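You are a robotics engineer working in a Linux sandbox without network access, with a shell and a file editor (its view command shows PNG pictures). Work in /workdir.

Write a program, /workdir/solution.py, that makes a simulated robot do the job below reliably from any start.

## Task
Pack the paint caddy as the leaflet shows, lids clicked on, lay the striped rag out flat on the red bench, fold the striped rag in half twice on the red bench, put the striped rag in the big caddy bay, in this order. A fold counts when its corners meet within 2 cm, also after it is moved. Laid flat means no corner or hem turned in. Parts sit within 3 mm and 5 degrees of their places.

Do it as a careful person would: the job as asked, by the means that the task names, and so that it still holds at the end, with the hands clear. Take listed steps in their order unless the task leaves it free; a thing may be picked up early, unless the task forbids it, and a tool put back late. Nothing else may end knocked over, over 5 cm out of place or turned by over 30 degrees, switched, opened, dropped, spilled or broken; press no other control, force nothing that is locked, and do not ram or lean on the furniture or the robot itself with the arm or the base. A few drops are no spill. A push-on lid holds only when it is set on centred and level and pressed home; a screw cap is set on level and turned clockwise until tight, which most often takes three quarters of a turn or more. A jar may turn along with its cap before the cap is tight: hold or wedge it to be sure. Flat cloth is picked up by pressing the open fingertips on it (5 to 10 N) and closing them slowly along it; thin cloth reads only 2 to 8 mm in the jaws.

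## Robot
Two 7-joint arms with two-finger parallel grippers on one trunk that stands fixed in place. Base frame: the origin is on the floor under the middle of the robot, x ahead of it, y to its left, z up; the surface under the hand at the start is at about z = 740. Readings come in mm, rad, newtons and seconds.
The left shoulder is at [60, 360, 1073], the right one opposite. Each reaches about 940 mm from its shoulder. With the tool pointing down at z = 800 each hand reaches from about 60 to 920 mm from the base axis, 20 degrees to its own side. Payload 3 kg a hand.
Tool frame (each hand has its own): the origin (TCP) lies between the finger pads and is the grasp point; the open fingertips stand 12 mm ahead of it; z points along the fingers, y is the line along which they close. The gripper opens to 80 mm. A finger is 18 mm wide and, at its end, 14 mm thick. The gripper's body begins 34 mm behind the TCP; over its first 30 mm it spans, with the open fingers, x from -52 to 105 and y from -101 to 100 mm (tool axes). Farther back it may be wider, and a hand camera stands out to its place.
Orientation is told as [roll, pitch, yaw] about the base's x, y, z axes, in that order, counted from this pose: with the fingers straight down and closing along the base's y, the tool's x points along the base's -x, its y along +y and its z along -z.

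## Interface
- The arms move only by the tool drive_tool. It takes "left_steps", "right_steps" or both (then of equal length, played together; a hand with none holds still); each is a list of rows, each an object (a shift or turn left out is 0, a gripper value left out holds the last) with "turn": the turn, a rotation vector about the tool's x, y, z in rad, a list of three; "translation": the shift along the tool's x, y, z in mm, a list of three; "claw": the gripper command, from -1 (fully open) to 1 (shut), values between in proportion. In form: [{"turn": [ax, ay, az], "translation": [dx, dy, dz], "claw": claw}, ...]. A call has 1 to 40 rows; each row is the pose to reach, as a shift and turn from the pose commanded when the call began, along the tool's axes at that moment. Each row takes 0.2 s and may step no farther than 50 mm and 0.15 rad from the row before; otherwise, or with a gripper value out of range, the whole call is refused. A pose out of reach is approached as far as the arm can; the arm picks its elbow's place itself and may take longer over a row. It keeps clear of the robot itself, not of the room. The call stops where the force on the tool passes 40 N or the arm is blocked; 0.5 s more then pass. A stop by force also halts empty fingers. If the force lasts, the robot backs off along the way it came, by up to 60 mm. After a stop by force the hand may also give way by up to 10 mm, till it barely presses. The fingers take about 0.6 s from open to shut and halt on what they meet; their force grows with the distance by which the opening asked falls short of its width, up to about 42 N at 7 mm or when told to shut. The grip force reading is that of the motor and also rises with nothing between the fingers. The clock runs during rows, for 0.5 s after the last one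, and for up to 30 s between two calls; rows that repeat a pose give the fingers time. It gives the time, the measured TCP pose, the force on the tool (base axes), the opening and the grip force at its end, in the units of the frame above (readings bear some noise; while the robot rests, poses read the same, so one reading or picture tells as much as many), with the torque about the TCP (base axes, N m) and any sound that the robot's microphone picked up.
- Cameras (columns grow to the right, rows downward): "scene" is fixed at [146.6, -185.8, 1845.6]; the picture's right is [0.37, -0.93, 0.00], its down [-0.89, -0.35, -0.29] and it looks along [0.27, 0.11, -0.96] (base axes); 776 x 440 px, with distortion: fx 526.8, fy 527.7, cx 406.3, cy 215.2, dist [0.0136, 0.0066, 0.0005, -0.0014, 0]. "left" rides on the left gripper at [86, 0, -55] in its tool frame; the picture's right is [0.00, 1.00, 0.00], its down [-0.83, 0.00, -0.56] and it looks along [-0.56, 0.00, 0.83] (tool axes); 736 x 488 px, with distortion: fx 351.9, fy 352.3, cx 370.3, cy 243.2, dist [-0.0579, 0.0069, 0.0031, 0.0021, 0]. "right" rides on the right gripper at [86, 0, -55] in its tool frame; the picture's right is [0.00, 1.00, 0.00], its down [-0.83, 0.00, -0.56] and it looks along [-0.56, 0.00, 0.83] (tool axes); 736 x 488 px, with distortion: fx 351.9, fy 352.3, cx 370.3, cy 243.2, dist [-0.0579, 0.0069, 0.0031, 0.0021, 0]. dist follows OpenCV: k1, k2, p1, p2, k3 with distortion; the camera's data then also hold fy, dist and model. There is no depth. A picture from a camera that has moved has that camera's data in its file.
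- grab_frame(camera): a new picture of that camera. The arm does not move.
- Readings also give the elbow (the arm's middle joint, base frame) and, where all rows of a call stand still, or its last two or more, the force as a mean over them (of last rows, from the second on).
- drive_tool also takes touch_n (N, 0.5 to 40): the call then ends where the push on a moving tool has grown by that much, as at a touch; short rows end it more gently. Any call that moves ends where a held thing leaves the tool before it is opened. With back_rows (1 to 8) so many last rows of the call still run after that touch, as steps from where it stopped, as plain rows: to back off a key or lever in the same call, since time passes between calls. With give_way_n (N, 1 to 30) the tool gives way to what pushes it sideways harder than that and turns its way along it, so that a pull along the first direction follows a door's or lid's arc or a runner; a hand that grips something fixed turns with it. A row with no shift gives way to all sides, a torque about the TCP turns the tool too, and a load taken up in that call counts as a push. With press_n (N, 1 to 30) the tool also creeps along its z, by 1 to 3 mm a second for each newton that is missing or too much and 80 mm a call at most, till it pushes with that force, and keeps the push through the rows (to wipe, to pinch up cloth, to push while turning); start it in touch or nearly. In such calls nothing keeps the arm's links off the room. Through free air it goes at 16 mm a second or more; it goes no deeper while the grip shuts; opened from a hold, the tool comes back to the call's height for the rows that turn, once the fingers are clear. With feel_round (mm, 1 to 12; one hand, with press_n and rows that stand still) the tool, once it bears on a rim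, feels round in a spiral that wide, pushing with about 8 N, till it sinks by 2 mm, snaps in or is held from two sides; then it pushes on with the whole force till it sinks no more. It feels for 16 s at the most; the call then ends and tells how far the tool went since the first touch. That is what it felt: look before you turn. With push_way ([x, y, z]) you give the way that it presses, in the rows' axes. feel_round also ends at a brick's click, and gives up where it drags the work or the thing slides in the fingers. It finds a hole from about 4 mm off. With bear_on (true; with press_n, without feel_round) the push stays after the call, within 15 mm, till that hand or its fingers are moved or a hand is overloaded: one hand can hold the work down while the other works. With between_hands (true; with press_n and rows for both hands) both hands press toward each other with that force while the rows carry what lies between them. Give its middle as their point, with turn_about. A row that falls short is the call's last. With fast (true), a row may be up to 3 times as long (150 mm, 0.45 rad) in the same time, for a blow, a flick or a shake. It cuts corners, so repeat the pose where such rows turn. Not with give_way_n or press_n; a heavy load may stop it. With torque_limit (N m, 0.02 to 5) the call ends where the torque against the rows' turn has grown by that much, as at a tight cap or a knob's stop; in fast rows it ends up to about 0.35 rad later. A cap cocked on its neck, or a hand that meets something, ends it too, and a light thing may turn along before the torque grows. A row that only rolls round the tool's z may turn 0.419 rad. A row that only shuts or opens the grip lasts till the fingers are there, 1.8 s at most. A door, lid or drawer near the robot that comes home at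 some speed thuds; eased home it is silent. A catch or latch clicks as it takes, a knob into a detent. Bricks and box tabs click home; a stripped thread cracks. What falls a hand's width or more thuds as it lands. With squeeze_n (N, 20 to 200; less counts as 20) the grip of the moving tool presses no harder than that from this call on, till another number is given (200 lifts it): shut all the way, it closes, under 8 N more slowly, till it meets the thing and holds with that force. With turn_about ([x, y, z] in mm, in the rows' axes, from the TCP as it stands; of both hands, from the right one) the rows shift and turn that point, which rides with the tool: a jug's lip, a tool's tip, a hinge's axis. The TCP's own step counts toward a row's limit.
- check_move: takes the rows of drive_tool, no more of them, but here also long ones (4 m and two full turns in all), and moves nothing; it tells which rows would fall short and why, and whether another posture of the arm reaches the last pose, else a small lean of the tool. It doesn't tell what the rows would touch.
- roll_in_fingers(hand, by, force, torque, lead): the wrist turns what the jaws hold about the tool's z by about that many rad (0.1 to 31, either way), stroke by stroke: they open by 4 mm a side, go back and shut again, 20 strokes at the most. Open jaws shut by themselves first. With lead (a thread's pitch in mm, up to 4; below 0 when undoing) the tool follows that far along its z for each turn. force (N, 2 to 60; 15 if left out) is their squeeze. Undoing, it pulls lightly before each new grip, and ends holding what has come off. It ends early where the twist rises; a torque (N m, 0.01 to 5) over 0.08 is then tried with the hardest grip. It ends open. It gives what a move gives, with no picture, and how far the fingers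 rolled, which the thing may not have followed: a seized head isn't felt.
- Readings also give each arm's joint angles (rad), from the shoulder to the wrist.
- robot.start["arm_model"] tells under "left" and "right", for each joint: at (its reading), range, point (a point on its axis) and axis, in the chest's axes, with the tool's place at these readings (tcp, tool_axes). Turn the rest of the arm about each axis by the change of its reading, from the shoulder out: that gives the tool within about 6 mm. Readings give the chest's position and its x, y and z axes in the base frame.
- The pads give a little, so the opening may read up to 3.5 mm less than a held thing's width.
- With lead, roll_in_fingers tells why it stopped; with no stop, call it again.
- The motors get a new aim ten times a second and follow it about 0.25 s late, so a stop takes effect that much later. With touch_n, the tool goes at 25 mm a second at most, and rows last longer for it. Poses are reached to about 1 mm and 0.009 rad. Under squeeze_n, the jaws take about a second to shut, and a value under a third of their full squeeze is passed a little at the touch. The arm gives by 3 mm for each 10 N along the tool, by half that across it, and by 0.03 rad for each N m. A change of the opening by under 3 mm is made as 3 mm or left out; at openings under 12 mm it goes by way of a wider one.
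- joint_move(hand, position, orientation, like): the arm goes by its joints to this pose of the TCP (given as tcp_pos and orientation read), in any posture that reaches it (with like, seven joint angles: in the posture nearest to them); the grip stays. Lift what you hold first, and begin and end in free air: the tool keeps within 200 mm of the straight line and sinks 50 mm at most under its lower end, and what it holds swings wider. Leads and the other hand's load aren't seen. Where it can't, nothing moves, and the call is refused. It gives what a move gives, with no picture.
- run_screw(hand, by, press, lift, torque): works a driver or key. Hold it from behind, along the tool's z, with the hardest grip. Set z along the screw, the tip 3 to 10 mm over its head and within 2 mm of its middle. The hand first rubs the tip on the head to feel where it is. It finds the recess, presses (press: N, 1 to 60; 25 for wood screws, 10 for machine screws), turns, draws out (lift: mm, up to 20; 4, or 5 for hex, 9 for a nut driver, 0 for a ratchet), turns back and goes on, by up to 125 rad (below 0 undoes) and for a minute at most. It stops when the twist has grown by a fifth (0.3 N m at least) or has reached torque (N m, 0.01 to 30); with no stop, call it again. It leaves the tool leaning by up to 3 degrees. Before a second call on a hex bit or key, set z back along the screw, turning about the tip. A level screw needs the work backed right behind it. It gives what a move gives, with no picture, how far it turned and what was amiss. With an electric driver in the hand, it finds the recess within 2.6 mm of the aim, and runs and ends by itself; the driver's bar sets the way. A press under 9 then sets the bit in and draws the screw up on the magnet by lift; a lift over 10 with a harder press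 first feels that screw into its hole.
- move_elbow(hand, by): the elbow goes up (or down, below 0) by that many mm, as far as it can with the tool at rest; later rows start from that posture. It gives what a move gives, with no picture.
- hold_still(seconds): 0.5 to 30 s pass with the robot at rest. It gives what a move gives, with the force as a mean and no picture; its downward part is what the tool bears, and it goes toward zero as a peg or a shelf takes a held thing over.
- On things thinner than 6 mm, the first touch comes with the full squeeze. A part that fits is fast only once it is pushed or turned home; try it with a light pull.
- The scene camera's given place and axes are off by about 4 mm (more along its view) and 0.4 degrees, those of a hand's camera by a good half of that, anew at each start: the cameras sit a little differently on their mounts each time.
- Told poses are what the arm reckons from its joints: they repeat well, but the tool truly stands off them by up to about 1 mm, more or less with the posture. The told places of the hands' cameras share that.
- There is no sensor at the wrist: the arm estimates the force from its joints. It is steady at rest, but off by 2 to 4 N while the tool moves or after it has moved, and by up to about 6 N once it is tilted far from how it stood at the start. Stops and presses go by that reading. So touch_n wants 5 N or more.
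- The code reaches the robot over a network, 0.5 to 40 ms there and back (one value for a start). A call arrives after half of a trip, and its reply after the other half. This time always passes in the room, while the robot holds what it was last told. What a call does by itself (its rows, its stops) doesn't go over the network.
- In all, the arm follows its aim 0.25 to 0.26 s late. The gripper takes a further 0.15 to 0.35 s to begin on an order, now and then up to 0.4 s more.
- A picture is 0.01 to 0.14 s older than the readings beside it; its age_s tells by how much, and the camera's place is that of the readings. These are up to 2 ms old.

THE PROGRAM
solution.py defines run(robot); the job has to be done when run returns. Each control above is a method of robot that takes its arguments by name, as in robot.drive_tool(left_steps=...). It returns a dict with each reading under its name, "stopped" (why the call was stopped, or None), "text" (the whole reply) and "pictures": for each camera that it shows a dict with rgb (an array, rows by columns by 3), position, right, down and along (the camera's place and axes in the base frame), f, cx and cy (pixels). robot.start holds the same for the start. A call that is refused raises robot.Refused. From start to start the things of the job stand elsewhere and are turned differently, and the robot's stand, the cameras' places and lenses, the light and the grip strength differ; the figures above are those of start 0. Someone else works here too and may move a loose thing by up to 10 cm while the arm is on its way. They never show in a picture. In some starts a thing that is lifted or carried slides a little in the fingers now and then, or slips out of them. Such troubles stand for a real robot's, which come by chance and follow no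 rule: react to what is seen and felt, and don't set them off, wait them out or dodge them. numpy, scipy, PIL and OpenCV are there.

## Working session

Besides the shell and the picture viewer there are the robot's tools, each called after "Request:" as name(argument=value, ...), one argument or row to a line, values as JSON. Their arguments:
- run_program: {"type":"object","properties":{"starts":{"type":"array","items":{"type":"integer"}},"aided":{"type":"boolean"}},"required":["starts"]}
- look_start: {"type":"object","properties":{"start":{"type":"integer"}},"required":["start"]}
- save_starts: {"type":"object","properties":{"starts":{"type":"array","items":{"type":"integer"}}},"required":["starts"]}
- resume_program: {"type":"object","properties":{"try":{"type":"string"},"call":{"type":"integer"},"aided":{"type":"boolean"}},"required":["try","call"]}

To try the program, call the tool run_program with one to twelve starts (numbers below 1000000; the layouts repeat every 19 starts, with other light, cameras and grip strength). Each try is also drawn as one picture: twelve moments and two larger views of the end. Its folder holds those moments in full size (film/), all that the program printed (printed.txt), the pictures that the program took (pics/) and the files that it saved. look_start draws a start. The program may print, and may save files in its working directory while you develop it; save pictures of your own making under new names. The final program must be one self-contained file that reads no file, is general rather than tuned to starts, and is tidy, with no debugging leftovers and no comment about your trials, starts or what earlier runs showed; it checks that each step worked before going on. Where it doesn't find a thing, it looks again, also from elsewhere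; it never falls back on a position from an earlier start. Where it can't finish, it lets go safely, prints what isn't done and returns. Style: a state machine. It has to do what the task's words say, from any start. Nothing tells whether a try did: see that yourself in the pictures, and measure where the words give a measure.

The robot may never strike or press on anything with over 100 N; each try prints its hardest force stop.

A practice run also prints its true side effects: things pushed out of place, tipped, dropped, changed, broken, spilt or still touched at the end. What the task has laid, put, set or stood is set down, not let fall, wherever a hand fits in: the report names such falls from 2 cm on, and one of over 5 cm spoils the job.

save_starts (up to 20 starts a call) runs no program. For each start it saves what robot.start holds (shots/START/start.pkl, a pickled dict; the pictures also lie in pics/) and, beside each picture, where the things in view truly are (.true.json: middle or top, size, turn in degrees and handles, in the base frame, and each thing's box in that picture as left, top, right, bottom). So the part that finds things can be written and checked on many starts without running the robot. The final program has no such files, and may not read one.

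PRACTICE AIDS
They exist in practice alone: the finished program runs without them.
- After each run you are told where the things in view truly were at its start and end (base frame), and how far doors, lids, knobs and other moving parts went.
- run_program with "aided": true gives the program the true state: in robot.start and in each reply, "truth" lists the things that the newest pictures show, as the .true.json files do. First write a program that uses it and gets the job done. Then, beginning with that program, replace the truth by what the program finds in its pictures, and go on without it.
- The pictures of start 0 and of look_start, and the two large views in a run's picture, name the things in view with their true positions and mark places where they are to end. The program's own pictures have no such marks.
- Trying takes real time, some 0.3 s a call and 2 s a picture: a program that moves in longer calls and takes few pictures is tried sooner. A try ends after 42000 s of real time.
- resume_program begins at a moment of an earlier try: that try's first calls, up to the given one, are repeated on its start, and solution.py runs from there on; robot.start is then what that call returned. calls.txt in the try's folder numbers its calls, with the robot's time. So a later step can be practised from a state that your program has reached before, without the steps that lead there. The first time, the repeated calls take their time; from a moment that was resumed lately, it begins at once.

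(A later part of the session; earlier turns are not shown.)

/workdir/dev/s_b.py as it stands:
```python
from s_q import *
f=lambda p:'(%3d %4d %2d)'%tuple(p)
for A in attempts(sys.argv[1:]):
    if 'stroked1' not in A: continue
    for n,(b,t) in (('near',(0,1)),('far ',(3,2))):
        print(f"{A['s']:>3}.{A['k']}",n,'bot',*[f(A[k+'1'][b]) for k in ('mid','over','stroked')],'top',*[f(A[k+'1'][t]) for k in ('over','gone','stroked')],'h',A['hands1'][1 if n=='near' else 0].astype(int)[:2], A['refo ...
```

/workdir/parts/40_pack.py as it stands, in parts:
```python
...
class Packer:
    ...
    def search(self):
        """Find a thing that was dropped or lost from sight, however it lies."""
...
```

```bash
cd /workdir/dev; python3 s_fold.py 034; python3 s_q.py 034
```

```text
78 F1 far dx -14 dy -19 z  3 14 | near dx  15 dy   4 z  3  4
78     stroked                x [ 0  0  0 -3] y [  0 -15  12  -7] z [ 1  3  1 21] xy 27 3d 28
78     staged                 x [  0  15 -12   6] y [ 0 -1  1 -4] z [ 1  3  1 21] xy 27 3d 27
78     bay                    x [ 0  2 -3  0] y [  0 -17  14  -1] z [ 7  9  7 28] xy 31 3d 31
78 F1 far dx -11 dy -13 z  8 13 | near dx  10 dy   4 z  1  4
78     stroked                x [ 0  2 -1 -1] y [  0 -14  -3 -10] z [ 1  3  7 16] xy 14 3d 18
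78     staged                 x [ 0 14  2  9] y [ 0 -1 -2 -3] z [ 1  3  7 16] xy 14 3d 18
78 == !?!???hnSm12ttBh!hnSmm!Sm12tt!!!!!!!!!!!!!!!!!!!!t! 3055
91 F1 far dx  -6 dy -16 z  1 15 | near dx   5 dy  -9 z  1  1
91     stroked                x [  0 -11   3   5] y [ 0 -5  2 -5] z [ 1  2  6 21] xy 16 3d 25
91     staged                 x [ 0  5 -2  5] y [  0 -11   3   5] z [ 1  2  6 21] xy 16 3d 25
91 == !?!?hnSmmSm12tt!!!!!!!!!!!!!!!!!!!!!!! 2266
96 F1 far dx  -3 dy  -9 z  1  1 | near dx  -1 dy  -2 z  4  6
96     stroked                x [ 0 -3 -9 -6] y [ 0  1 10 -1] z [ 2  4 14 22] xy 13 3d 21
96     staged                 x [  0  -1 -10   1] y [ 0 -3 -8 -6] z [ 2  4 14 22] xy 13 3d 21
96     bay                    x [ 0 -1 -4  1] y [0 1 3 1] z [10 12 25 29] xy 5 3d 19
96 F1 far dx  -7 dy  -7 z  4  4 | near dx  -2 dy  -5 z 12 18
96     stroked                x [  0  -4 -12 -10] y [ 0  1 -1 -4] z [ 2  4 18 17] xy 12 3d 20
96     staged                 x [ 0 -1  1  4] y [  0  -4 -12 -10] z [ 2  4 18 17] xy 12 3d 20
96     bay                    x [ 0 -1 -5 -4] y [ 0  1 -2 -3] z [12 14 27 28] xy 5 3d 17
96 F1 far dx  -4 dy -14 z  1 11 | near dx   7 dy -12 z  6 16
96     stroked                x [  0 -11 -12  -8] y [ 0 -7  1 -4] z [ 1  6 10 16] xy 13 3d 17
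96     staged                 x [ 0  4 -4  2] y [  0 -12 -11  -8] z [ 1  6 10 16] xy 13 3d 17
96     bay                    x [ 0 -7 -6 -4] y [ 0 -3  2 -2] z [ 7 15 18 26] xy 8 3d 20
96 F1 far dx -14 dy -14 z  1 15 | near dx  12 dy  -5 z  1  4
96     stroked                x [ 0 -1 -4  9] y [  0 -11 -14  -5] z [ 1  3  6 37] xy 16 3d 37
96     staged                 x [ 0 12 14  6] y [ 0 -2 -6  9] z [ 1  3  6 37] xy 17 3d 38
96     bay                    x [ 0  6  0 20] y [  0 -10  -2 -10] z [13 19 20 44] xy 22 3d 38
96 == !?!?hnSmmSm12tBcBhhnSS!hnSm12tBhnSm12tBhnSmmSm12ttB 4495
104 F1 far dx  -6 dy -11 z 10  4 | near dx  12 dy -12 z  4 13
104     stroked                x [ 0 -6 -8 -1] y [ 0 -8 -1  1] z [1 4 9 6] xy 10 3d 11
104     staged                 x [ 0  7  0 -1] y [ 0 -7 -8 -1] z [1 4 9 6] xy 10 3d 11
104     bay                    x [ 0 -6 -5 -3] y [ 0 -7  0  1] z [ 7  9 14 15] xy 9 3d 10
104 F1 far dx -25 dy  20 z  3  3 | near dx   3 dy  -5 z  3 11
104     stroked                x [ 0 -8 -7 15] y [  0  -3   6 -14] z [ 2  1 11 15] xy 30 3d 30
104     staged                 x [ 0  3 -6 15] y [ 0 -8 -6 15] z [ 2  1 11 15] xy 30 3d 30
104     bay                    x [ 0 -5 -3 21] y [  0  -4   3 -15] z [ 8  7 20 20] xy 30 3d 31
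104 F1 far dx   7 dy  -3 z  3  5 | near dx -15 dy -22 z  5 13
104     stroked                x [  0 -18 -18  -7] y [ 0 16 12 19] z [ 2  9 20 11] xy 24 3d 28
104     staged                 x [  0 -17 -13 -20] y [  0 -18 -18  -7] z [ 2  9 20 11] xy 25 3d 29
104     bay                    x [  0 -15  -6  28] y [ 0 13  8 32] z [ 9 22 34  7] xy 47 3d 50
104 == hh!hhnSSm12tBhhnS!hnhnSmmSmmSm12tBhnhhn!SmmSm12tBcB 4475
114 F1 far dx  -4 dy  -6 z  5  9 | near dx   0 dy -14 z  3 10
114     stroked                x [  0 -11 -14  -9] y [0 3 7 4] z [ 1  4 15 16] xy 16 3d 21
114     staged                 x [ 0 -3 -7 -4] y [  0 -11 -14  -9] z [ 1  4 15 16] xy 16 3d 21
114     bay                    x [ 0 -8 -5 -1] y [0 2 6 5] z [ 8 10 21 25] xy 8 3d 18
114 F1 far dx  -9 dy -10 z  1  9 | near dx   9 dy   1 z  1 17
114     stroked                x [  0  -3 -19  -8] y [ 0 -5  1 -7] z [ 1  1  1 25] xy 19 3d 28
114     staged                 x [ 0  4 -4  6] y [  0  -4 -19  -9] z [ 1  1  1 25] xy 19 3d 28
114     bay                    x [  0  -3 -12  10] y [ 0 -5 -7 -6] z [ 7 15 38 32] xy 22 3d 34
114 F1 far dx   0 dy -17 z  1  3 | near dx  -4 dy  -9 z  3  8
114 F1 far dx   0 dy   0 z  1  3 | near dx   0 dy   5 z 10 18
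114     stroked                x [ 0  4 -9  4] y [ 0  3  2 -3] z [ 6  6 19  9] xy 14 3d 18
114     staged                 x [ 0 -3 -2  3] y [ 0  4 -9  4] z [ 6  6 19  9] xy 14 3d 18
114     bay                    x [0 2 0 8] y [ 0  8 10 17] z [21 20 34 16] xy 19 3d 21
114 == hh!Sm12tBhhnhnhnhnhnSm12ttBcBhhnSm12hhhnSm12ttBcB 4254
117 F1 far dx  -3 dy  -8 z  1 11 | near dx  10 dy  -7 z  2 13
117     stroked                x [ 0 -6 -6  0] y [ 0 -7  3 -4] z [ 2  2  2 18] xy 10 3d 18
117     staged                 x [ 0  6 -3  4] y [ 0 -7 -6  0] z [ 2  2  2 18] xy 9 3d 18
117     bay                    x [ 0 -4 -5  1] y [ 0 -6  2 -2] z [ 7  9  9 25] xy 8 3d 18
117 F1 far dx  -7 dy -12 z  7  4 | near dx  14 dy -13 z  1 13
117     stroked                x [  0 -14  -7   1] y [  0 -10   2   1] z [ 1  4  9 12] xy 19 3d 20
117     staged                 x [ 0 10 -2 -1] y [  0 -14  -7   1] z [ 1  4  9 12] xy 19 3d 20
117 == hnSmmSm12tBhhnSmmSmmSm12tt!!!!!!!!!!!!!!!!!!!!!!! 3185
119 F1 far dx  -2 dy  -8 z  1 11 | near dx   2 dy -10 z  1  1
119     stroked                x [  0 -10 -10  -4] y [ 0 -2  5 -3] z [ 1  1 12 19] xy 11 3d 19
119     staged                 x [ 0  1 -6  2] y [  0 -10  -9  -4] z [ 1  1 12 19] xy 11 3d 19
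119     bay                    x [ 0 -6 -3  0] y [ 0 -2  5  1] z [ 7  8 20 26] xy 8 3d 19
119 F1 far dx  -5 dy -17 z  7 19 | near dx   9 dy  -8 z  5 11
119     stroked                x [  0  -9 -12  10] y [ 0 -8 -5 -7] z [ 1  1  1 11] xy 22 3d 24
119     staged                 x [0 9 6 7] y [  0  -9 -12  10] z [ 1  1  1 11] xy 22 3d 24
119     bay                    x [ 0 -8 -8  0] y [ 0 -7 -5 -3] z [ 7  7  9 15] xy 11 3d 12
119 == h!hh!hnSmmSm12tBhnSm12tBhhhhnSS!hhnSm1SmmSmmSmmhnh!hnSS!hhnSm 5364
120 F1 far dx  -3 dy  -4 z  1  8 | near dx -12 dy -24 z  1 15
120     stroked                x [  0 -23 -36 -23] y [ 0 15 16 15] z [ 1  2  5 15] xy 39 3d 40
120     staged                 x [  0 -14 -15 -14] y [  0 -23 -36 -23] z [ 1  2  5 15] xy 39 3d 39
120     bay                    x [  0  -7 -20   3] y [0 2 2 6] z [ 7 10 19 23] xy 23 3d 24
120 F1 far dx  -3 dy -16 z  1 17 | near dx   2 dy -12 z  1  5
120     stroked                x [  0 -12  -8 -11] y [ 0 -3  5 -2] z [ 1  3  1 15] xy 12 3d 18
120     staged                 x [ 0  2 -5  1] y [  0 -12  -7 -11] z [ 1  3  1 15] xy 12 3d 18
120     bay                    x [  0 -11  -7  -8] y [ 0 -3  5  3] z [ 7  9  7 20] xy 11 3d 16
120 F1 far dx  -4 dy  11 z  1 17 | near dx   4 dy  -4 z  5  8
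120     stroked                x [  0   4 -20  -9] y [ 0  3 -1 -5] z [ 3  4 14 13] xy 24 3d 26
120     staged                 x [ 0 -2 -3  3] y [  0   4 -20 -10] z [ 3  4 14 13] xy 24 3d 26
120     bay                    x [  0   2 -22   2] y [ 0  3  0 -7] z [ 8  9 21 27] xy 25 3d 27
120 F1 far dx  21 dy  -3 z  1  8 | near dx  12 dy  10 z  3 13
120 == !?hnSm12tBcBcBhnSmmSm1!hhnSm12tttBhhnSm12tBcBcBhhhn!hhnSm12hhhh!hhhnSm 5381
122 F1 far dx  -3 dy -22 z  3 16 | near dx -14 dy -29 z  1  6
122 == !?hhnS!S!S!S!hnS!Sm12hnhnhnhnhnSmmS!Sm1S!1hnSSSmmS!hnSm1!hnhnhnhnhnhnhnhhn 5316
125 F1 far dx  -7 dy -32 z  3  2 | near dx  -1 dy  -1 z  1  8
125     stroked                x [ 0 -3 25  6] y [0 1 7 3] z [ 1  4 10 22] xy 29 3d 29
125     staged                 x [ 0 -2 -1 -2] y [ 0 -2 27  7] z [ 1  4 10 22] xy 29 3d 30
125     bay                    x [ 0 -1 27 16] y [0 0 9 0] z [ 7 12 18 44] xy 29 3d 40
125 F1 far dx  -7 dy  -5 z  4  7 | near dx   3 dy  -7 z  1 13
125     stroked                x [ 0 -4 -1  6] y [ 0 -1  0 -6] z [ 1  8 17 20] xy 11 3d 21
125     staged                 x [0 0 0 7] y [ 0 -5 -1  4] z [ 1  8 17 20] xy 11 3d 21
125     bay                    x [ 0 -3  3 30] y [ 0 -1 -1  1] z [ 7 17 30 24] xy 33 3d 34
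125 == !hnSmmSmmSmmSmmhnSm12tBcBhnS!hnhnhnSmmSm12tBcB 4017
127 F1 far dx  -2 dy -11 z  6  9 | near dx   1 dy  -9 z  5  7
127     stroked                x [ 0 -9 -4 -1] y [ 0 -1  2  1] z [1 3 5 7] xy 9 3d 9
127     staged                 x [ 0  1 -2 -1] y [ 0 -9 -3  0] z [1 3 5 7] xy 9 3d 10
127     bay                    x [ 0 -9 -2  5] y [ 0 -1  3  2] z [1 3 6 6] xy 14 3d 15
127     staged                 x [ 0 -9 -2  5] y [ 0 -1  3  2] z [1 3 6 6] xy 14 3d 15
127     bay                    x [ 0  0  4 69] y [ 0  7  8 28] z [15 24 19  7] xy 74 3d 75
127 F1 far dx  -4 dy -11 z  5 12 | near dx  23 dy  -6 z  7 26
127     stroked                x [ 0 -7  4  7] y [  0 -10   5   1] z [ 3  8  1 13] xy 19 3d 20
127     staged                 x [ 0  9 -5  0] y [ 0 -8  5  7] z [ 3  8  1 13] xy 19 3d 20
127     bay                    x [ 0 -6  1  4] y [ 0 -7  8  4] z [ 8 14  7 18] xy 17 3d 18
127 F1 far dx  -1 dy  -1 z  2 15 | near dx   8 dy   1 z  3 19
127     stroked                x [ 0 -2 -1  9] y [0 1 8 0] z [ 1 11 12 10] xy 13 3d 14
127     staged                 x [ 0 -1 -8  1] y [ 0 -2  0  9] z [ 1 11 12 10] xy 13 3d 14
127     bay                    x [ 0 -2 -2  5] y [ 0  1  7 -5] z [ 7 15 17 20] xy 14 3d 15
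127 == hnSmmSm12t!!!!!!!!!B!!!!!BcBcBhhhhnSmmSmmSm12tBhnSmmSmmSm12tB 4451
130 F1 far dx -12 dy -18 z  8  2 | near dx   2 dy  -5 z  1  5
130     stroked                x [ 0 -6 13  3] y [ 0 -3 17  7] z [ 1  4  6 10] xy 28 3d 28
130     staged                 x [  0   2 -15  -6] y [ 0 -6 16  4] z [ 1  4  6 10] xy 28 3d 28
130     bay                    x [ 0 -5 12  5] y [ 0 -2 18  9] z [ 7 10 12 16] xy 26 3d 26
130 F1 far dx  -3 dy -11 z  4  8 | near dx   4 dy -12 z  1  4
130     stroked                x [  0 -15 -13   4] y [ 0 -2  1  2] z [ 1  1 14 11] xy 19 3d 22
130     staged                 x [ 0  1 -2 -2] y [  0 -15 -13   4] z [ 1  1 14 11] xy 19 3d 22
130 == !h!h!hnS!hhnSm12tBhhhhnSSmmSm12t!!!!!!!!!!!!!!!!!!!! 3818
 78.1 flat 432 436 290 299 | F1 300 307 215 217 g   5   3  10  14 near  15   4 far -14 -19 | F2 151 152 227 225 g  10   9 dx  3 dy 27 xy 27 | B 153 147 217 224 31
 78.2 flat 436 434 295 295 | F1 299 304 223 216 g   2   5  13  11 near  10   4 far -11 -13 | F2 150 156 225 218 g   1   8 dx  3 dy 14 xy 14
 91.1 flat 429 436 295 295 | F1 293 304 223 215 g   3   6   9   5 near   5  -9 far  -6 -16 | F2 150 154 227 219 g   1   8 dx 16 dy  7 xy 16
 96.1 flat 432 433 298 296 | F1 298 297 216 220 g   3   2   4   2 near  -1  -2 far  -3  -9 | F2 156 155 222 224 g   7   1 dx  9 dy 11 xy 13 | B 150 153 216 219  5
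 96.2 flat 432 429 293 292 | F1 299 297 218 217 g   3   3   6   2 near  -2  -5 far  -7  -7 | F2 150 157 222 216 g   3   3 dx 12 dy  5 xy 12 | B 148 149 218 217  5
 96.3 flat 434 434 301 294 | F1 301 298 217 218 g   4   2   4   4 near   7 -12 far  -4 -14 | F2 152 155 223 218 g   2   3 dx 12 dy  8 xy 13 | B 150 150 219 218  8
 96.4 flat 434 435 294 295 | F1 301 307 222 215 g   2   7   9  17 near  12  -5 far -14 -14 | F2 156 151 225 228 g  14   8 dx 13 dy 14 xy 16 | B 152 148 218 222 22
104.1 flat 434 435 296 293 | F1 301 301 218 218 g   2   3   5   6 near  12 -12 far  -6 -11 | F2 152 155 226 222 g   6   6 dx  8 dy  9 xy 10 | B 153 147 218 223  9
104.2 flat 437 435 294 293 | F1 298 299 221 218 g   2   6   4   2 near   3  -5 far -25  20 | F2 155 149 227 223 g  10   1 dx 23 dy 20 xy 30 | B 152 147 217 222 30
104.3 flat 428 434 298 285 | F1 299 299 217 217 g   1   3   5   1 near -15 -22 far   7  -3 | F2 154 153 232 218 g   3   2 dx 18 dy 19 xy 24 | B 149 164 205 225 47
114.1 flat 430 432 297 294 | F1 298 303 217 220 g   2   2   4   1 near   0 -14 far  -4  -6 | F2 153 160 224 221 g   4   1 dx 14 dy  7 xy 16 | B 151 150 218 220  8
114.2 flat 435 427 294 297 | F1 301 300 220 216 g   2   6   9   3 near   9   1 far  -9 -10 | F2 158 157 228 217 g   5   2 dx 19 dy  8 xy 19 | B 160 151 215 221 36
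114.3 flat 431 428 294 291 | F1 298 304 215 222 g   4   2   5   1 near  -4  -9 far   0 -17
114.4 flat 432 425 294 292 | F1 298 301 214 217 g   2   3   6   4 near   0   5 far   0   0 | F2 151 160 225 217 g   6   2 dx 13 dy  6 xy 14 | B 154 151 212 225 21
117.1 flat 431 437 295 295 | F1 300 299 222 213 g   1   3   6   5 near  10  -7 far  -3  -8 | F2 153 151 227 217 g   1   3 dx  6 dy 10 xy 10 | B 151 148 220 220  8
117.2 flat 432 437 295 294 | F1 301 309 223 216 g   1   3   5   6 near  14 -13 far  -7 -12 | F2 153 159 226 222 g   8   3 dx 15 dy 12 xy 19
119.1 flat 434 434 300 293 | F1 301 299 217 215 g   2   1   5   6 near   2 -10 far  -2  -8 | F2 154 155 229 218 g   1   1 dx 10 dy  8 xy 11 | B 151 147 217 219  8
119.2 flat 437 425 291 297 | F1 296 303 222 218 g   2   4   9   4 near   9  -8 far  -5 -17 | F2 152 155 227 215 g   1   5 dx 22 dy  8 xy 22 | B 149 153 216 217 11
120.1 flat 427 427 298 295 | F1 298 302 217 218 g   2   3   4   2 near -12 -24 far  -3  -4 | F2 158 164 226 220 g   5   3 dx 36 dy 16 xy 39 | B 157 165 218 218 24
120.3 flat 439 430 295 292 | F1 300 307 219 217 g   2   3   7   4 near   2 -12 far  -3 -16 | F2 151 149 224 219 g   6   2 dx 12 dy  8 xy 12 | B 150 146 217 219 11
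120.4 flat 440 429 295 295 | F1 305 296 215 219 g   6   1   2   5 near   4  -4 far  -4  11 | F2 155 168 226 214 g   8   4 dx 24 dy  8 xy 24 | B 152 180 221 211 27
120.5 flat 432 429 278 302 | F1 304 295 220 220 g   3   2   5   0 near  12  10 far  21  -3
122.1 flat 429 433 287 298 | F1 294 306 223 214 g   3   4  13   3 near -14 -29 far  -3 -22
125.1 flat 435 428 295 290 | F1 300 295 213 220 g   1   3  11   1 near  -1  -1 far  -7 -32 | F2 153 150 225 226 g  15   1 dx 28 dy  7 xy 29 | B 150 146 212 224 29
125.2 flat 436 437 299 292 | F1 300 296 219 216 g   2   2   4   2 near   3  -7 far  -7  -5 | F2 151 156 222 217 g   3   3 dx 10 dy  6 xy 11 | B 145 164 218 216 34
127.1 flat 430 433 295 298 | F1 298 303 218 216 g   2   2   2   1 near   1  -9 far  -2 -11 | F2 152 155 225 217 g   1   5 dx  9 dy  3 xy  9 | B 152 183 227 216 77
127.2 flat 435 437 292 298 | F1 299 307 217 219 g   6   3   4  12 near  23  -6 far  -4 -11 | F2 151 152 228 223 g   8   8 dx 14 dy 15 xy 19 | B 151 150 221 223 17
127.3 flat 435 437 292 292 | F1 298 294 217 217 g   3   2   1   2 near   8   1 far  -1  -1 | F2 153 151 225 223 g   0   1 dx 11 dy  8 xy 13 | B 151 148 220 220 14
130.1 flat 439 420 283 297 | F1 297 297 213 219 g   5   4   2   6 near   2  -5 far -12 -18 | F2 151 151 220 228 g   9   7 dx 19 dy 20 xy 28 | B 152 148 217 228 26
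130.2 flat 435 436 295 297 | F1 299 302 218 217 g   4   1   3   5 near   4 -12 far  -3 -11 | F2 150 165 223 220 g   3   1 dx 19 dy  4 xy 19
```

```bash
cd /workdir/dev; python3 s_b.py 034; cat spy.py tail.py
```

```text
 78.1 near bot ( -1 -143  1) (-11 -143  1) (-14 -145  3) top ( 18 -137 41) ( 36 -135 27) (  1 -141  4) h [  23 -119] [-9 11  0]
 78.1 far  bot (  3  150  2) (  3  150  2) ( -5  150  3) top ( 45  125 27) ( 43  135  8) (-19  131 14) h [ 30 102] xy 27
 78.2 near bot (  0 -142  2) ( -5 -143  2) (-19 -146  1) top ( 21 -129 46) ( 48 -135 29) ( -9 -142  4) h [  27 -121] [-1  9 -1]
 78.2 far  bot (  2  145 10) (  2  145  9) (  1  144  8) top ( 33  135 23) ( 30  137 22) (-10  131 13) h [ 27 106] xy 14
 91.1 near bot ( -1 -144  1) (-13 -146  1) (-15 -146  1) top (  5 -131 43) ( -9 -151  1) (-10 -155  1) h [  22 -123] [-12   8   2]
 91.1 far  bot (  1  145  1) (  2  145  1) (  3  144  1) top ( 46  128 26) (  3  128 20) ( -3  128 15) h [ 31 105] xy 16
 96.1 near bot (  1 -144 11) (  1 -145 11) ( -1 -149  4) top ( 34 -146 31) ( 28 -151 12) ( -2 -151  6) h [  30 -126] [7 8 0]
 96.1 far  bot (  2  141  2) (  2  142  3) (  0  142  1) top ( 17  114 47) ( 51  123 28) ( -3  133  1) h [ 26 108] xy 13
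 96.2 near bot (  7 -126 20) (  6 -127 20) ( -2 -141 12) top ( 40 -140 23) ( 12 -142 30) ( -4 -146 18) h [  32 -121] [11  4  0]
 96.2 far  bot (  3  142  6) ( -2  142  6) ( -4  142  4) top ( 22  109 40) (  1  122 11) (-11  135  4) h [ 24 104] xy 12
 96.3 near bot (  7 -122 20) (  7 -125 20) (  2 -140  6) top ( 33 -143 34) ( 13 -148 22) (  9 -152 16) h [  32 -122] [13  4  0]
 96.3 far  bot (  2  144  6) ( -1  144  6) ( -3  145  1) top ( 25  125 31) (  3  128 21) ( -7  131 11) h [ 23 110] xy 13
 96.4 near bot (  2 -142  8) (-10 -141  8) (-14 -142  1) top ( 20 -140 41) (  4 -146  4) ( -2 -147  4) h [  24 -123] [-10  11   0]
 96.4 far  bot (  5  141  1) (  6  141  1) (  5  147  1) top ( 46  132 27) ( -2  130 22) ( -9  133 15) h [ 31 103] xy 16
104.1 near bot (  2 -142  6) ( -5 -143  6) ( -7 -142  4) top ( 40 -150 27) ( 11 -153 19) (  5 -154 13) h [  28 -122] [ 1  5 -1]
104.1 far  bot (  1  146 11) (  1  146 11) (  1  146 10) top ( 44  133 34) ( -4  136 12) ( -5  135  4) h [ 28 106] xy 10
104.2 near bot (  4 -146  4) (  4 -146  3) (  2 -146  3) top ( 45 -141 32) ( 10 -147 19) (  5 -151 11) h [  29 -122] [ 6  6 -1]
104.2 far  bot ( 18  118  1) ( 18  118  1) ( 19  117  3) top ( 38  140 34) ( -6  137  6) ( -6  137  3) h [ 28 105] xy 30
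104.3 near bot ( 21 -122  9) ( 21 -122  9) ( 17 -127  5) top ( 46 -148 29) (  8 -148 22) (  2 -149 13) h [  31 -124] [ 3 13  2]
104.3 far  bot (  2  141  7) ( -3  140  7) ( -5  141  3) top ( 21  111 51) (  4  137  6) (  2  138  5) h [ 27 107] xy 24
114.1 near bot (  2 -138 10) (  2 -137 10) (  0 -140  3) top ( 34 -152 24) (  8 -154 17) (  0 -154 10) h [  29 -124] [ 9 11  1]
114.1 far  bot ( 11  147 10) (  8  148  8) (  3  147  5) top ( 38  135 33) (  2  141 14) ( -1  141  9) h [ 25 106] xy 16
114.2 near bot ( -1 -141  4) ( -7 -141  4) ( -9 -140  1) top ( 29 -134 27) ( 15 -129 22) (  0 -139 17) h [  25 -122] [-5  8  0]
114.2 far  bot (  6  144  1) (  6  144  1) (  6  150  1) top ( 31  133 33) (  7  140 22) ( -3  140  9) h [ 29 103] xy 19
114.3 near bot (  5 -139 11) (  5 -139 11) (  1 -137  3) top ( 33 -148 21) (  9 -150 20) ( -3 -146  8) h [  29 -119] [15 15  1]
114.3 far  bot (  7  145  6) ( -1  147  5) (-27  151  1) top ( 11  121 34) (  1  122  6) (-27  134  3) h [ 22 106] 
114.4 near bot (  1 -140 15) (  2 -140 16) ( -1 -147 10) top ( 42 -143 23) ( 21 -139 28) ( -1 -142 18) h [  32 -121] [15 16  0]
114.4 far  bot (  0  133 10) ( -5  133 10) (-30  140  1) top ( 17  124 44) (  3  124  4) (-30  140  3) h [ 23 106] xy 14
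117.1 near bot (  0 -144  2) ( -2 -144  2) ( -3 -144  2) top ( 40 -146 27) ( 13 -151 17) (  7 -151 13) h [  27 -123] [-1 11  0]
117.1 far  bot ( -1  147  1) ( -1  147  1) ( -1  148  1) top ( 36  138 24) (  6  140 19) ( -4  140 11) h [ 28 105] xy 10
117.2 near bot ( -1 -142  1) ( -8 -143  1) (-12 -142  1) top ( 36 -152 25) (  9 -153 20) (  2 -155 13) h [  25 -122] [-4 10  0]
117.2 far  bot (  1  150  8) (  1  150  7) (  1  151  7) top ( 40  139 27) ( -4  139  7) ( -6  139  4) h [ 29 107] xy 19
119.1 near bot (  3 -143  1) (  3 -143  1) (  1 -142  1) top ( 46 -149 28) (  7 -153 13) (  3 -152  1) h [  31 -124] [5 3 0]
119.1 far  bot (  3  149  1) (  3  149  1) (  3  149  1) top ( 41  136 33) ( 11  141 19) (  1  141 11) h [ 27 109] xy 11
119.2 near bot (  2 -138  7) (  2 -139  6) (  1 -139  5) top ( 40 -144 21) ( 12 -148  9) ( 10 -147 11) h [  32 -123] [5 5 0]
119.2 far  bot (  2  150 12) (  2  150 11) (  2  153  7) top ( 34  117 27) ( 22  123 21) ( -3  136 19) h [ 28 106] xy 22
120.1 near bot ( 15 -128  1) ( 15 -128  1) ( 15 -129  1) top ( 36 -152 23) ( 12 -151 21) (  3 -153 15) h [  30 -124] [ 7 13  1]
120.1 far  bot (  4  144  2) (  2  144  2) (  0  144  1) top ( 37  135 30) (  2  140 14) ( -3  140  8) h [ 25 108] xy 39
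120.3 near bot (  3 -136  1) ( -6 -136  1) ( -9 -136  1) top ( 20 -139 43) ( -2 -147  8) ( -7 -148  5) h [  26 -125] [-5 13  1]
120.3 far  bot (  5  152  1) (  5  153  1) (  6  153  1) top ( 37  136 27) ( 13  136 21) (  3  137 17) h [ 29 104] xy 12
120.4 near bot (  3 -142 10) ( -3 -142 10) ( -6 -144  5) top ( 31 -141 34) (  3 -148 13) ( -2 -148  8) h [  30 -123] [4 9 0]
120.4 far  bot (  8  140 12) (  0  138 12) ( -6  131  1) top ( 41  140 27) (  0  138 26) (-10  142 17) h [ 26 104] xy 24
120.5 near bot (  1 -146  3) ( -1 -150  2) ( -3 -152  3) top ( 37 -137 18) ( 13 -142 11) (  9 -142 13) h [  35 -110] [22 11  0]
120.5 far  bot (  0  141  1) (-51  133  1) (-54  132  1) top ( 31  129 47) (-28  132  9) (-33  129  8) h [21 98] 
122.1 near bot ( 14 -131  1) ( 14 -131  1) ( 17 -130  1) top ( 23 -143 16) ( 14 -159 16) (  3 -159  6) h [  29 -118] [3 7 0]
122.1 far  bot (  3  147  4) (  3  147  4) (  2  145  3) top ( 35  125 27) (  9  123 17) ( -1  123 16) h [ 27 101] 
125.1 near bot (  2 -143  2) (-21 -142  2) (-49 -142  1) top ( 26 -133 36) ( 65 -130 17) (-50 -143  8) h [  26 -123] [-4  3  0]
125.1 far  bot (  6  152  3) (  9  152  3) ( -7  149  3) top ( 37  117 41) ( 37  118 28) (-14  117  2) h [ 31 107] xy 29
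125.2 near bot (  4 -140  1) (-11 -140  1) (-12 -141  1) top ( 37 -143 32) ( -6 -148 14) ( -9 -148 13) h [  29 -124] [ 6 -1 -1]
125.2 far  bot (  4  146  5) (  6  147  5) (  5  148  4) top ( 40  141 31) ( -1  143  9) ( -2  143  7) h [ 28 109] xy 11
127.1 near bot (  7 -140 18) (  6 -141 17) (  3 -145  5) top ( 42 -152 21) (  5 -154 13) (  4 -154  7) h [  29 -121] [ 6 11  0]
127.1 far  bot (  0  144 11) ( -1  145 10) ( -3  147  6) top ( 41  129 29) (  1  136 16) ( -5  136  9) h [ 25 107] xy 9
127.2 near bot (  2 -143  7) ( -9 -144  7) (-12 -145  7) top ( 40 -149 27) ( 30 -149 25) ( 11 -151 26) h [  27 -121] [-2  2  0]
127.2 far  bot (  5  140 10) (  5  140 10) (  5  144  5) top ( 42  130 31) (  2  132 17) (  1  133 12) h [ 30 104] xy 19
127.3 near bot (  4 -148  4) (  1 -149  4) (  0 -150  3) top ( 34 -149 32) ( 15 -149 21) (  8 -149 19) h [  27 -121] [-2 -1  1]
127.3 far  bot (  4  137  5) (  4  137  5) (  5  137  2) top ( 42  135 30) (  6  134 20) (  4  136 15) h [ 29 105] xy 13
130.1 near bot (  4 -136  1) (-12 -135  1) (-13 -137  1) top ( 27 -137 37) ( -6 -142  7) (-11 -142  5) h [  23 -114] [-16   8   0]
130.1 far  bot (  4  154  9) (  5  154  9) (  5  154  8) top ( 48  134 32) ( -8  132  4) ( -7  136  2) h [ 34 101] xy 28
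130.2 near bot (  4 -138  1) (  4 -138  1) (  0 -140  1) top ( 41 -151 29) (  5 -152  5) (  4 -152  4) h [  29 -121] [ 6 -1  0]
130.2 far  bot (  2  148 10) (  2  148  9) (  2  150  4) top ( 45  132 33) (  1  138 15) ( -1  139  8) h [ 29 107] xy 19

import pickle as _pk, time as _tm
class Spy:
    def __init__(s, robot):
        s._r = robot; s.start = robot.start; s.Refused = robot.Refused; s.n = 0; s.log = []; s.truth = {}; s.t0=_tm.time()
        s._note(robot.start)
    def _note(s, r):
        for t in r.get('truth') or []: s.truth[t['name']] = t
    def __getattr__(s, name):
        def call(**kw):
            t = _tm.time()
            try: r = getattr(s._r, name)(**kw)
            except s.Refused as e:
                print('  REFUSED', name, e); raise
            s.n += 1; s._note(r)
            d = {k: v for k, v in r.items() if k != 'pictures'}
            d['call'] = name; d['kw'] = kw; d['n'] = s.n
            d['cams'] = {c: {k: v for k, v in p.items() if k != 'rgb'} for c, p in (r.get('pictures') or {}).items()}
            with open('log.pkl', 'ab') as f: _pk.dump(d, f)
            if name in ('drive_tool', 'joint_move', 'hold_still', 'move_elbow'):
                hs = [h for h in ('left', 'right') if h + '_steps' in kw or kw.get('hand') == h] or ['left', 'right']
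                known = ('time', 'left_', 'right_', 'chest', 'left joints', 'right joints')
                extra = [l for l in r['text'].split('\n') if not l.startswith(known)]
                o = {k: v for k, v in kw.items() if not k.endswith('_steps')}
                print(f"  #{s.n} t={r['time']} r={_tm.time()-t:.1f}", *[f"{h[0].upper()}{len(kw.get(h+'_steps',[]))} {r[h+'_tcp_pos']} o{r[h+'_orientation']} F{r[h+'_contact_force']} w{r[h+'_gripper_width']}" for h in hs], o or '', extra or '')
            elif name == 'grab_frame': print(f"  #{s.n} pic {kw['camera']}")
            else: print(f"  #{s.n} {name} {r['text'][:200]}")
            return r
        return call

_run = run
def run(robot):
    spy = Spy(robot)
    try: _run(spy)
    except Exception:
        import traceback; print('CRASH', ' | '.join(l.strip()[:110] for l in traceback.format_exc().splitlines() if l.strip(' ~^'))[-700:])
    print('real', round(_tm.time() - spy.t0)); print(' ' * 3000)
```

```bash
cd /workdir/dev; cat > s_w.py <<'E'
import sys,glob,re,ast,numpy as np
from s_q import *
np.set_printoptions(linewidth=220,suppress=True)
for run in sys.argv[1:]:
  for d in sorted(glob.glob(f'/workdir/runs/{run}_start*/'),key=lambda d:int(d.split('start')[1][:-1])):
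    s=d.split('start')[1][:-1]; st=''; k=0; q=t=None; b=[]
    for line in open(d+'printed.txt'):
        if line.startswith('=='): st=line.split()[1]
        if line.startswith('== FOLD_ONCE'): k+=1; b=[]
        if line.startswith('QUAD 0'): q=line.strip()[7:]
        if line.startswith('TRUE 0'):
            t=np.array(ast.literal_eval(re.search(r'\[\[.*?\]\]',line).group(0))); t=t[np.lexsort((t[:,0]>t[:,0].mean(),t[:,1]>t[:,1].mean()))]; lo=line.split()[-2]
        if line.startswith('RAG refound'): rf=line.split('refound')[1].strip()
        if line.startswith('RAG behind'): b.append(line.split()[2][0]+re.search(r' w (\[.*?\])',line).group(1))
        if line.startswith('RAG over'):
            c=np.array(ast.literal_eval(re.search(r'\[\[.*?\]\]',line).group(0))); w=re.search(r' w (\[.*?\])',line).group(1)
            if st=='FOLD_ONCE': 
                top=c[np.argsort(-c[:,2])[:2]]; top=top[np.argsort(-top[:,1])]
                print(f'{s}.{k}',q,lo,'z(nr,fr,nl,fl)',t[:,2]-740,'| w far,near',w,'top',top[:,[0,2]].ravel(),rf)
            if st=='FOLD_TWICE': print('        F2',b,w,rf,c[np.argsort(c[:,2])].tolist())
E
python3 s_w.py 034
```

```text
78.1 True [[432.0, 436.0], [290.0, 299.0]] [8.0, 7.0, 3.0, 4.0] 0.997 0.98 z(nr,fr,nl,fl) [ 1 11  1  2] | w far,near [2.7, 2.9] top [45 27 18 41] [-9.0, 11.0, -0.4]
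        F2 ['F[3.1, 5.0]'] [3.1, 5.0] [9.0, 1.0, -2.8] [[11, 113, 1], [11, 100, 3], [32, 95, 25], [21, 117, 29]]
78.2 True [[436.0, 434.0], [295.0, 295.0]] [6.0, 4.0, 6.0, 2.0] 0.999 0.99 z(nr,fr,nl,fl) [ 7  1  2 10] | w far,near [2.7, 2.5] top [33 23 21 46] [-1.0, 9.0, -1.6]
        F2 ['F[2.9, 6.1]'] [2.9, 6.1] [6.0, 2.0, -3.6] [[9, 110, 1], [12, 100, 3], [31, 103, 36], [32, 95, 38]]
91.1 True [[429.0, 436.0], [295.0, 295.0]] [2.0, 0.0, 5.0, 6.0] 0.999 0.99 z(nr,fr,nl,fl) [11  5  1  1] | w far,near [2.7, 2.7] top [46 26  5 43] [-12.0, 8.0, 2.4]
        F2 ['F[3.8, 9.9]'] [3.4, 9.9] [7.0, 1.0, 0.8] [[0, 105, 1], [10, 110, 1], [37, 101, 25], [27, 111, 34]]
96.1 True [[432.0, 433.0], [298.0, 296.0]] [3.0, 5.0, 3.0, 4.0] 0.999 0.99 z(nr,fr,nl,fl) [ 4 14 11  2] | w far,near [3.1, 2.2] top [17 47 34 31] [7.0, 8.0, 0.8]
        F2 ['F[3.7, 2.9]'] [3.7, 2.9] [5.0, 0.0, 0.0] [[5, 108, 5], [3, 109, 7], [36, 107, 19], [38, 112, 27]]
96.2 True [[432.0, 429.0], [293.0, 292.0]] [15.0, 7.0, 1.0, 2.0] 0.998 0.97 z(nr,fr,nl,fl) [ 1 17 20  6] | w far,near [3.2, 2.9] top [22 40 40 23] [11.0, 4.0, 0.4]
        F2 ['F[3.6, 4.4]'] [3.6, 4.4] [4.0, -6.0, 0.8] [[12, 110, 13], [8, 111, 19], [33, 105, 24], [29, 111, 44]]
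96.3 True [[434.0, 434.0], [301.0, 294.0]] [17.0, 5.0, 7.0, 2.0] 0.994 0.99 z(nr,fr,nl,fl) [ 3  8 21  6] | w far,near [2.9, 2.7] top [25 31 33 34] [13.0, 4.0, -0.8]
        F2 ['F[3.4, 6.6]'] [3.4, 6.5] [1.0, -1.0, -0.4] [[13, 109, 10], [2, 103, 19], [36, 106, 28], [24, 112, 45]]
96.4 True [[434.0, 435.0], [294.0, 295.0]] [6.0, 3.0, 2.0, 5.0] 0.998 0.98 z(nr,fr,nl,fl) [12  7  8  1] | w far,near [2.7, 2.9] top [46 27 20 41] [-10.0, 11.0, 0.8]
        F2 ['F[4.1, 3.9]'] [4.1, 3.9] [7.0, 2.0, -0.4] [[10, 108, 1], [8, 96, 3], [33, 96, 21], [19, 104, 27]]
104.1 True [[434.0, 435.0], [296.0, 293.0]] [3.0, 5.0, 4.0, 2.0] 0.998 0.99 z(nr,fr,nl,fl) [ 1 10  5 11] | w far,near [2.6, 2.6] top [44 34 40 27] [1.0, 5.0, -1.2]
        F2 ['F[4.1, 4.8]'] [4.1, 4.8] [7.0, 4.0, -0.8] [[7, 110, 4], [0, 101, 8], [31, 101, 38], [28, 105, 39]]
104.2 True [[437.0, 435.0], [294.0, 293.0]] [4.0, 3.0, 4.0, 17.0] 0.996 0.98 z(nr,fr,nl,fl) [10 10  2  1] | w far,near [2.2, 2.2] top [38 34 45 32] [6.0, 6.0, -1.2]
        F2 ['F[4.4, 8.5]'] [4.4, 8.5] [11.0, 9.0, -0.4] [[-1, 107, 2], [-5, 103, 12], [36, 88, 24], [37, 111, 45]]
104.3 True [[428.0, 434.0], [298.0, 285.0]] [15.0, 4.0, 11.0, 2.0] 0.996 0.96 z(nr,fr,nl,fl) [ 4 26  9  7] | w far,near [1.9, 2.2] top [21 51 46 29] [3.0, 13.0, 2.4]
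        F2 ['F[10.4, 7.8]'] [10.7, 7.4] [4.0, 0.0, 0.4] [[26, 91, 6], [7, 106, 17], [33, 107, 25], [36, 101, 40]]
114.1 True [[430.0, 432.0], [297.0, 294.0]] [4.0, 3.0, 2.0, 4.0] 0.999 0.98 z(nr,fr,nl,fl) [ 1 11 10 10] | w far,near [2.5, 2.8] top [38 33 34 24] [9.0, 11.0, 1.6]
        F2 ['F[7.1, 4.7]'] [6.8, 4.7] [4.0, -2.0, 0.4] [[13, 106, 3], [2, 108, 8], [36, 107, 20], [40, 109, 27]]
114.2 True [[435.0, 427.0], [294.0, 297.0]] [3.0, 11.0, 3.0, 6.0] 0.996 0.97 z(nr,fr,nl,fl) [4 2 4 1] | w far,near [3.1, 2.5] top [31 33 29 27] [-5.0, 8.0, 0.8]
        F2 ['F[3.1, 4.3]'] [3.1, 4.0] [3.0, -2.0, -1.2] [[8, 111, 1], [10, 101, 18], [33, 101, 21], [15, 111, 41]]
114.3 True [[431.0, 428.0], [294.0, 291.0]] [4.0, 5.0, 2.0, 2.0] 0.998 0.96 z(nr,fr,nl,fl) [ 1 18 10  5] | w far,near [2.8, 2.8] top [11 34 33 21] [15.0, 15.0, 1.2]
114.4 True [[432.0, 425.0], [294.0, 292.0]] [5.0, 11.0, 3.0, 4.0] 0.996 0.96 z(nr,fr,nl,fl) [ 1 20 16 10] | w far,near [2.8, 2.8] top [17 44 42 23] [15.0, 16.0, 0.4]
        F2 ['F[3.7, 3.4]'] [3.4, 3.4] [8.0, 4.0, -2.0] [[8, 108, 10], [13, 107, 18], [30, 107, 26], [32, 107, 28]]
117.1 True [[431.0, 437.0], [295.0, 295.0]] [5.0, 6.0, 3.0, 2.0] 0.999 1.0 z(nr,fr,nl,fl) [1 1 2 1] | w far,near [2.4, 2.5] top [36 24 40 27] [-1.0, 11.0, 0.4]
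        F2 ['F[3.6, 9.1]'] [3.7, 9.2] [9.0, -3.0, 1.6] [[5, 110, 2], [-2, 101, 12], [35, 105, 25], [21, 112, 44]]
117.2 True [[432.0, 437.0], [295.0, 294.0]] [5.0, 3.0, 2.0, 1.0] 1.0 0.99 z(nr,fr,nl,fl) [ 1 11  1  8] | w far,near [2.8, 3.0] top [40 27 36 25] [-4.0, 10.0, 0.4]
        F2 ['F[3.4, 11.2]'] [3.4, 11.0] [7.0, -2.0, 3.2] [[13, 109, 1], [0, 99, 8], [28, 109, 33], [28, 94, 41]]
119.1 True [[434.0, 434.0], [300.0, 293.0]] [7.0, 5.0, 2.0, 4.0] 0.998 0.99 z(nr,fr,nl,fl) [10 11  1  1] | w far,near [2.8, 2.8] top [41 33 46 28] [5.0, 3.0, 0.8]
        F2 ['T[10.6, 3.9]', 'F[3.0, 10.8]'] [3.0, 11.3] [9.0, -1.0, 0.4] [[-1, 104, 1], [8, 106, 1], [37, 97, 24], [34, 109, 25]]
119.2 True [[437.0, 425.0], [291.0, 297.0]] [6.0, 8.0, 16.0, 1.0] 0.996 0.97 z(nr,fr,nl,fl) [ 1  1  7 12] | w far,near [2.5, 2.1] top [34 27 40 21] [5.0, 5.0, -0.8]
        F2 ['F[2.5, 4.4]'] [2.5, 4.1] [7.0, -1.0, 0.4] [[5, 111, 3], [-2, 103, 11], [31, 101, 37], [28, 104, 48]]
120.1 True [[427.0, 427.0], [298.0, 295.0]] [16.0, 4.0, 2.0, 5.0] 0.997 0.97 z(nr,fr,nl,fl) [ 1 11  1  3] | w far,near [2.6, 2.2] top [37 30 36 23] [7.0, 13.0, 1.2]
        F2 ['F[4.2, 5.4]'] [4.2, 5.1] [-1.0, 1.0, 0.0] [[22, 95, 1], [-1, 110, 6], [31, 109, 19], [28, 99, 39]]
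120.2 True [[437.0, 433.0], [294.0, 300.0]] [6.0, 2.0, 1.0, 1.0] 1.0 0.98 z(nr,fr,nl,fl) [10 10  9  5] | w far,near [2.9, 2.9] top [38 31 29 40] [-19.0, 4.0, 1.6]
120.3 True [[439.0, 430.0], [295.0, 292.0]] [11.0, 8.0, 3.0, 2.0] 0.998 0.98 z(nr,fr,nl,fl) [1 1 1 2] | w far,near [2.6, 2.6] top [37 27 20 43] [-5.0, 13.0, 1.6]
        F2 ['F[3.8, 4.2]'] [3.8, 4.2] [5.0, 0.0, 0.0] [[12, 107, 1], [-1, 105, 5], [30, 106, 23], [21, 113, 33]]
120.4 True [[440.0, 429.0], [295.0, 295.0]] [5.0, 4.0, 2.0, 15.0] 0.997 0.98 z(nr,fr,nl,fl) [ 4  3 10  1] | w far,near [2.2, 2.9] top [41 27 31 34] [4.0, 9.0, -0.4]
        F2 ['T[2.6, 4.2]', 'F[2.9, 4.2]'] [2.9, 4.2] [15.0, 5.0, -1.6] [[3, 108, 6], [7, 111, 9], [33, 104, 22], [47, 80, 27]]
120.5 True [[432.0, 429.0], [278.0, 302.0]] [4.0, 8.0, 12.0, 8.0] 0.993 0.95 z(nr,fr,nl,fl) [ 3 14  2  1] | w far,near [2.6, 2.9] top [31 47 37 18] [22.0, 11.0, 0.0]
122.1 True [[429.0, 433.0], [287.0, 298.0]] [13.0, 10.0, 16.0, 5.0] 0.992 0.98 z(nr,fr,nl,fl) [2 1 1 4] | w far,near [2.4, 2.4] top [35 27 23 16] [3.0, 7.0, 0.0]
125.1 True [[435.0, 428.0], [295.0, 290.0]] [6.0, 3.0, 3.0, 6.0] 1.0 0.97 z(nr,fr,nl,fl) [12 15  2  3] | w far,near [2.5, 3.4] top [37 41 26 36] [-4.0, 3.0, -0.8]
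        F2 ['F[3.6, 3.9]'] [3.6, 3.6] [3.0, -3.0, -0.8] [[1, 109, 1], [-1, 109, 8], [35, 109, 26], [37, 105, 27]]
125.2 True [[436.0, 437.0], [299.0, 292.0]] [8.0, 8.0, 2.0, 5.0] 0.998 0.99 z(nr,fr,nl,fl) [ 1 11  1  4] | w far,near [2.2, 2.8] top [40 31 37 32] [6.0, -1.0, -1.2]
        F2 ['F[8.7, 8.4]'] [9.0, 8.1] [5.0, -3.0, -0.8] [[5, 107, 1], [-1, 103, 13], [44, 101, 27], [31, 104, 49]]
127.1 True [[430.0, 433.0], [295.0, 298.0]] [2.0, 2.0, 4.0, 5.0] 1.0 0.98 z(nr,fr,nl,fl) [ 4 10 18 10] | w far,near [2.8, 2.8] top [41 29 42 21] [6.0, 11.0, -0.4]
        F2 ['F[2.5, 6.2]'] [2.5, 4.8] [6.0, -2.0, 0.0] [[9, 108, 4], [0, 108, 6], [30, 107, 31], [27, 106, 37]]
127.2 True [[435.0, 437.0], [292.0, 298.0]] [3.0, 6.0, 4.0, 7.0] 0.999 0.99 z(nr,fr,nl,fl) [ 1  8  8 10] | w far,near [2.5, 2.8] top [42 31 40 27] [-2.0, 2.0, -0.8]
        F2 ['F[3.6, 11.2]'] [3.6, 10.9] [8.0, -2.0, 2.4] [[7, 107, 7], [3, 87, 23], [36, 99, 28], [19, 112, 33]]
127.3 True [[435.0, 437.0], [292.0, 292.0]] [3.0, 4.0, 3.0, 5.0] 1.0 0.98 z(nr,fr,nl,fl) [1 7 7 5] | w far,near [2.8, 2.8] top [42 30 34 32] [-2.0, -1.0, 1.2]
        F2 ['F[8.7, 8.7]'] [8.7, 9.0] [3.0, -1.0, 0.0] [[3, 105, 3], [3, 98, 18], [32, 100, 36], [35, 112, 37]]
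130.1 True [[439.0, 420.0], [283.0, 297.0]] [14.0, 4.0, 1.0, 1.0] 0.998 0.96 z(nr,fr,nl,fl) [7 7 1 9] | w far,near [2.7, 2.2] top [48 32 27 37] [-16.0, 8.0, 0.4]
        F2 ['F[3.6, 4.3]'] [3.6, 4.0] [8.0, 1.0, 0.0] [[7, 106, 1], [0, 102, 7], [21, 118, 32], [28, 103, 46]]
130.2 True [[435.0, 436.0], [295.0, 297.0]] [9.0, 2.0, 1.0, 4.0] 0.998 0.98 z(nr,fr,nl,fl) [ 8 10  1 10] | w far,near [2.9, 2.7] top [45 33 41 29] [6.0, -1.0, 0.4]
        F2 ['F[3.4, 5.0]'] [3.4, 4.6] [7.0, 0.0, 1.2] [[14, 107, 1], [0, 106, 2], [34, 104, 33], [28, 102, 46]]
```

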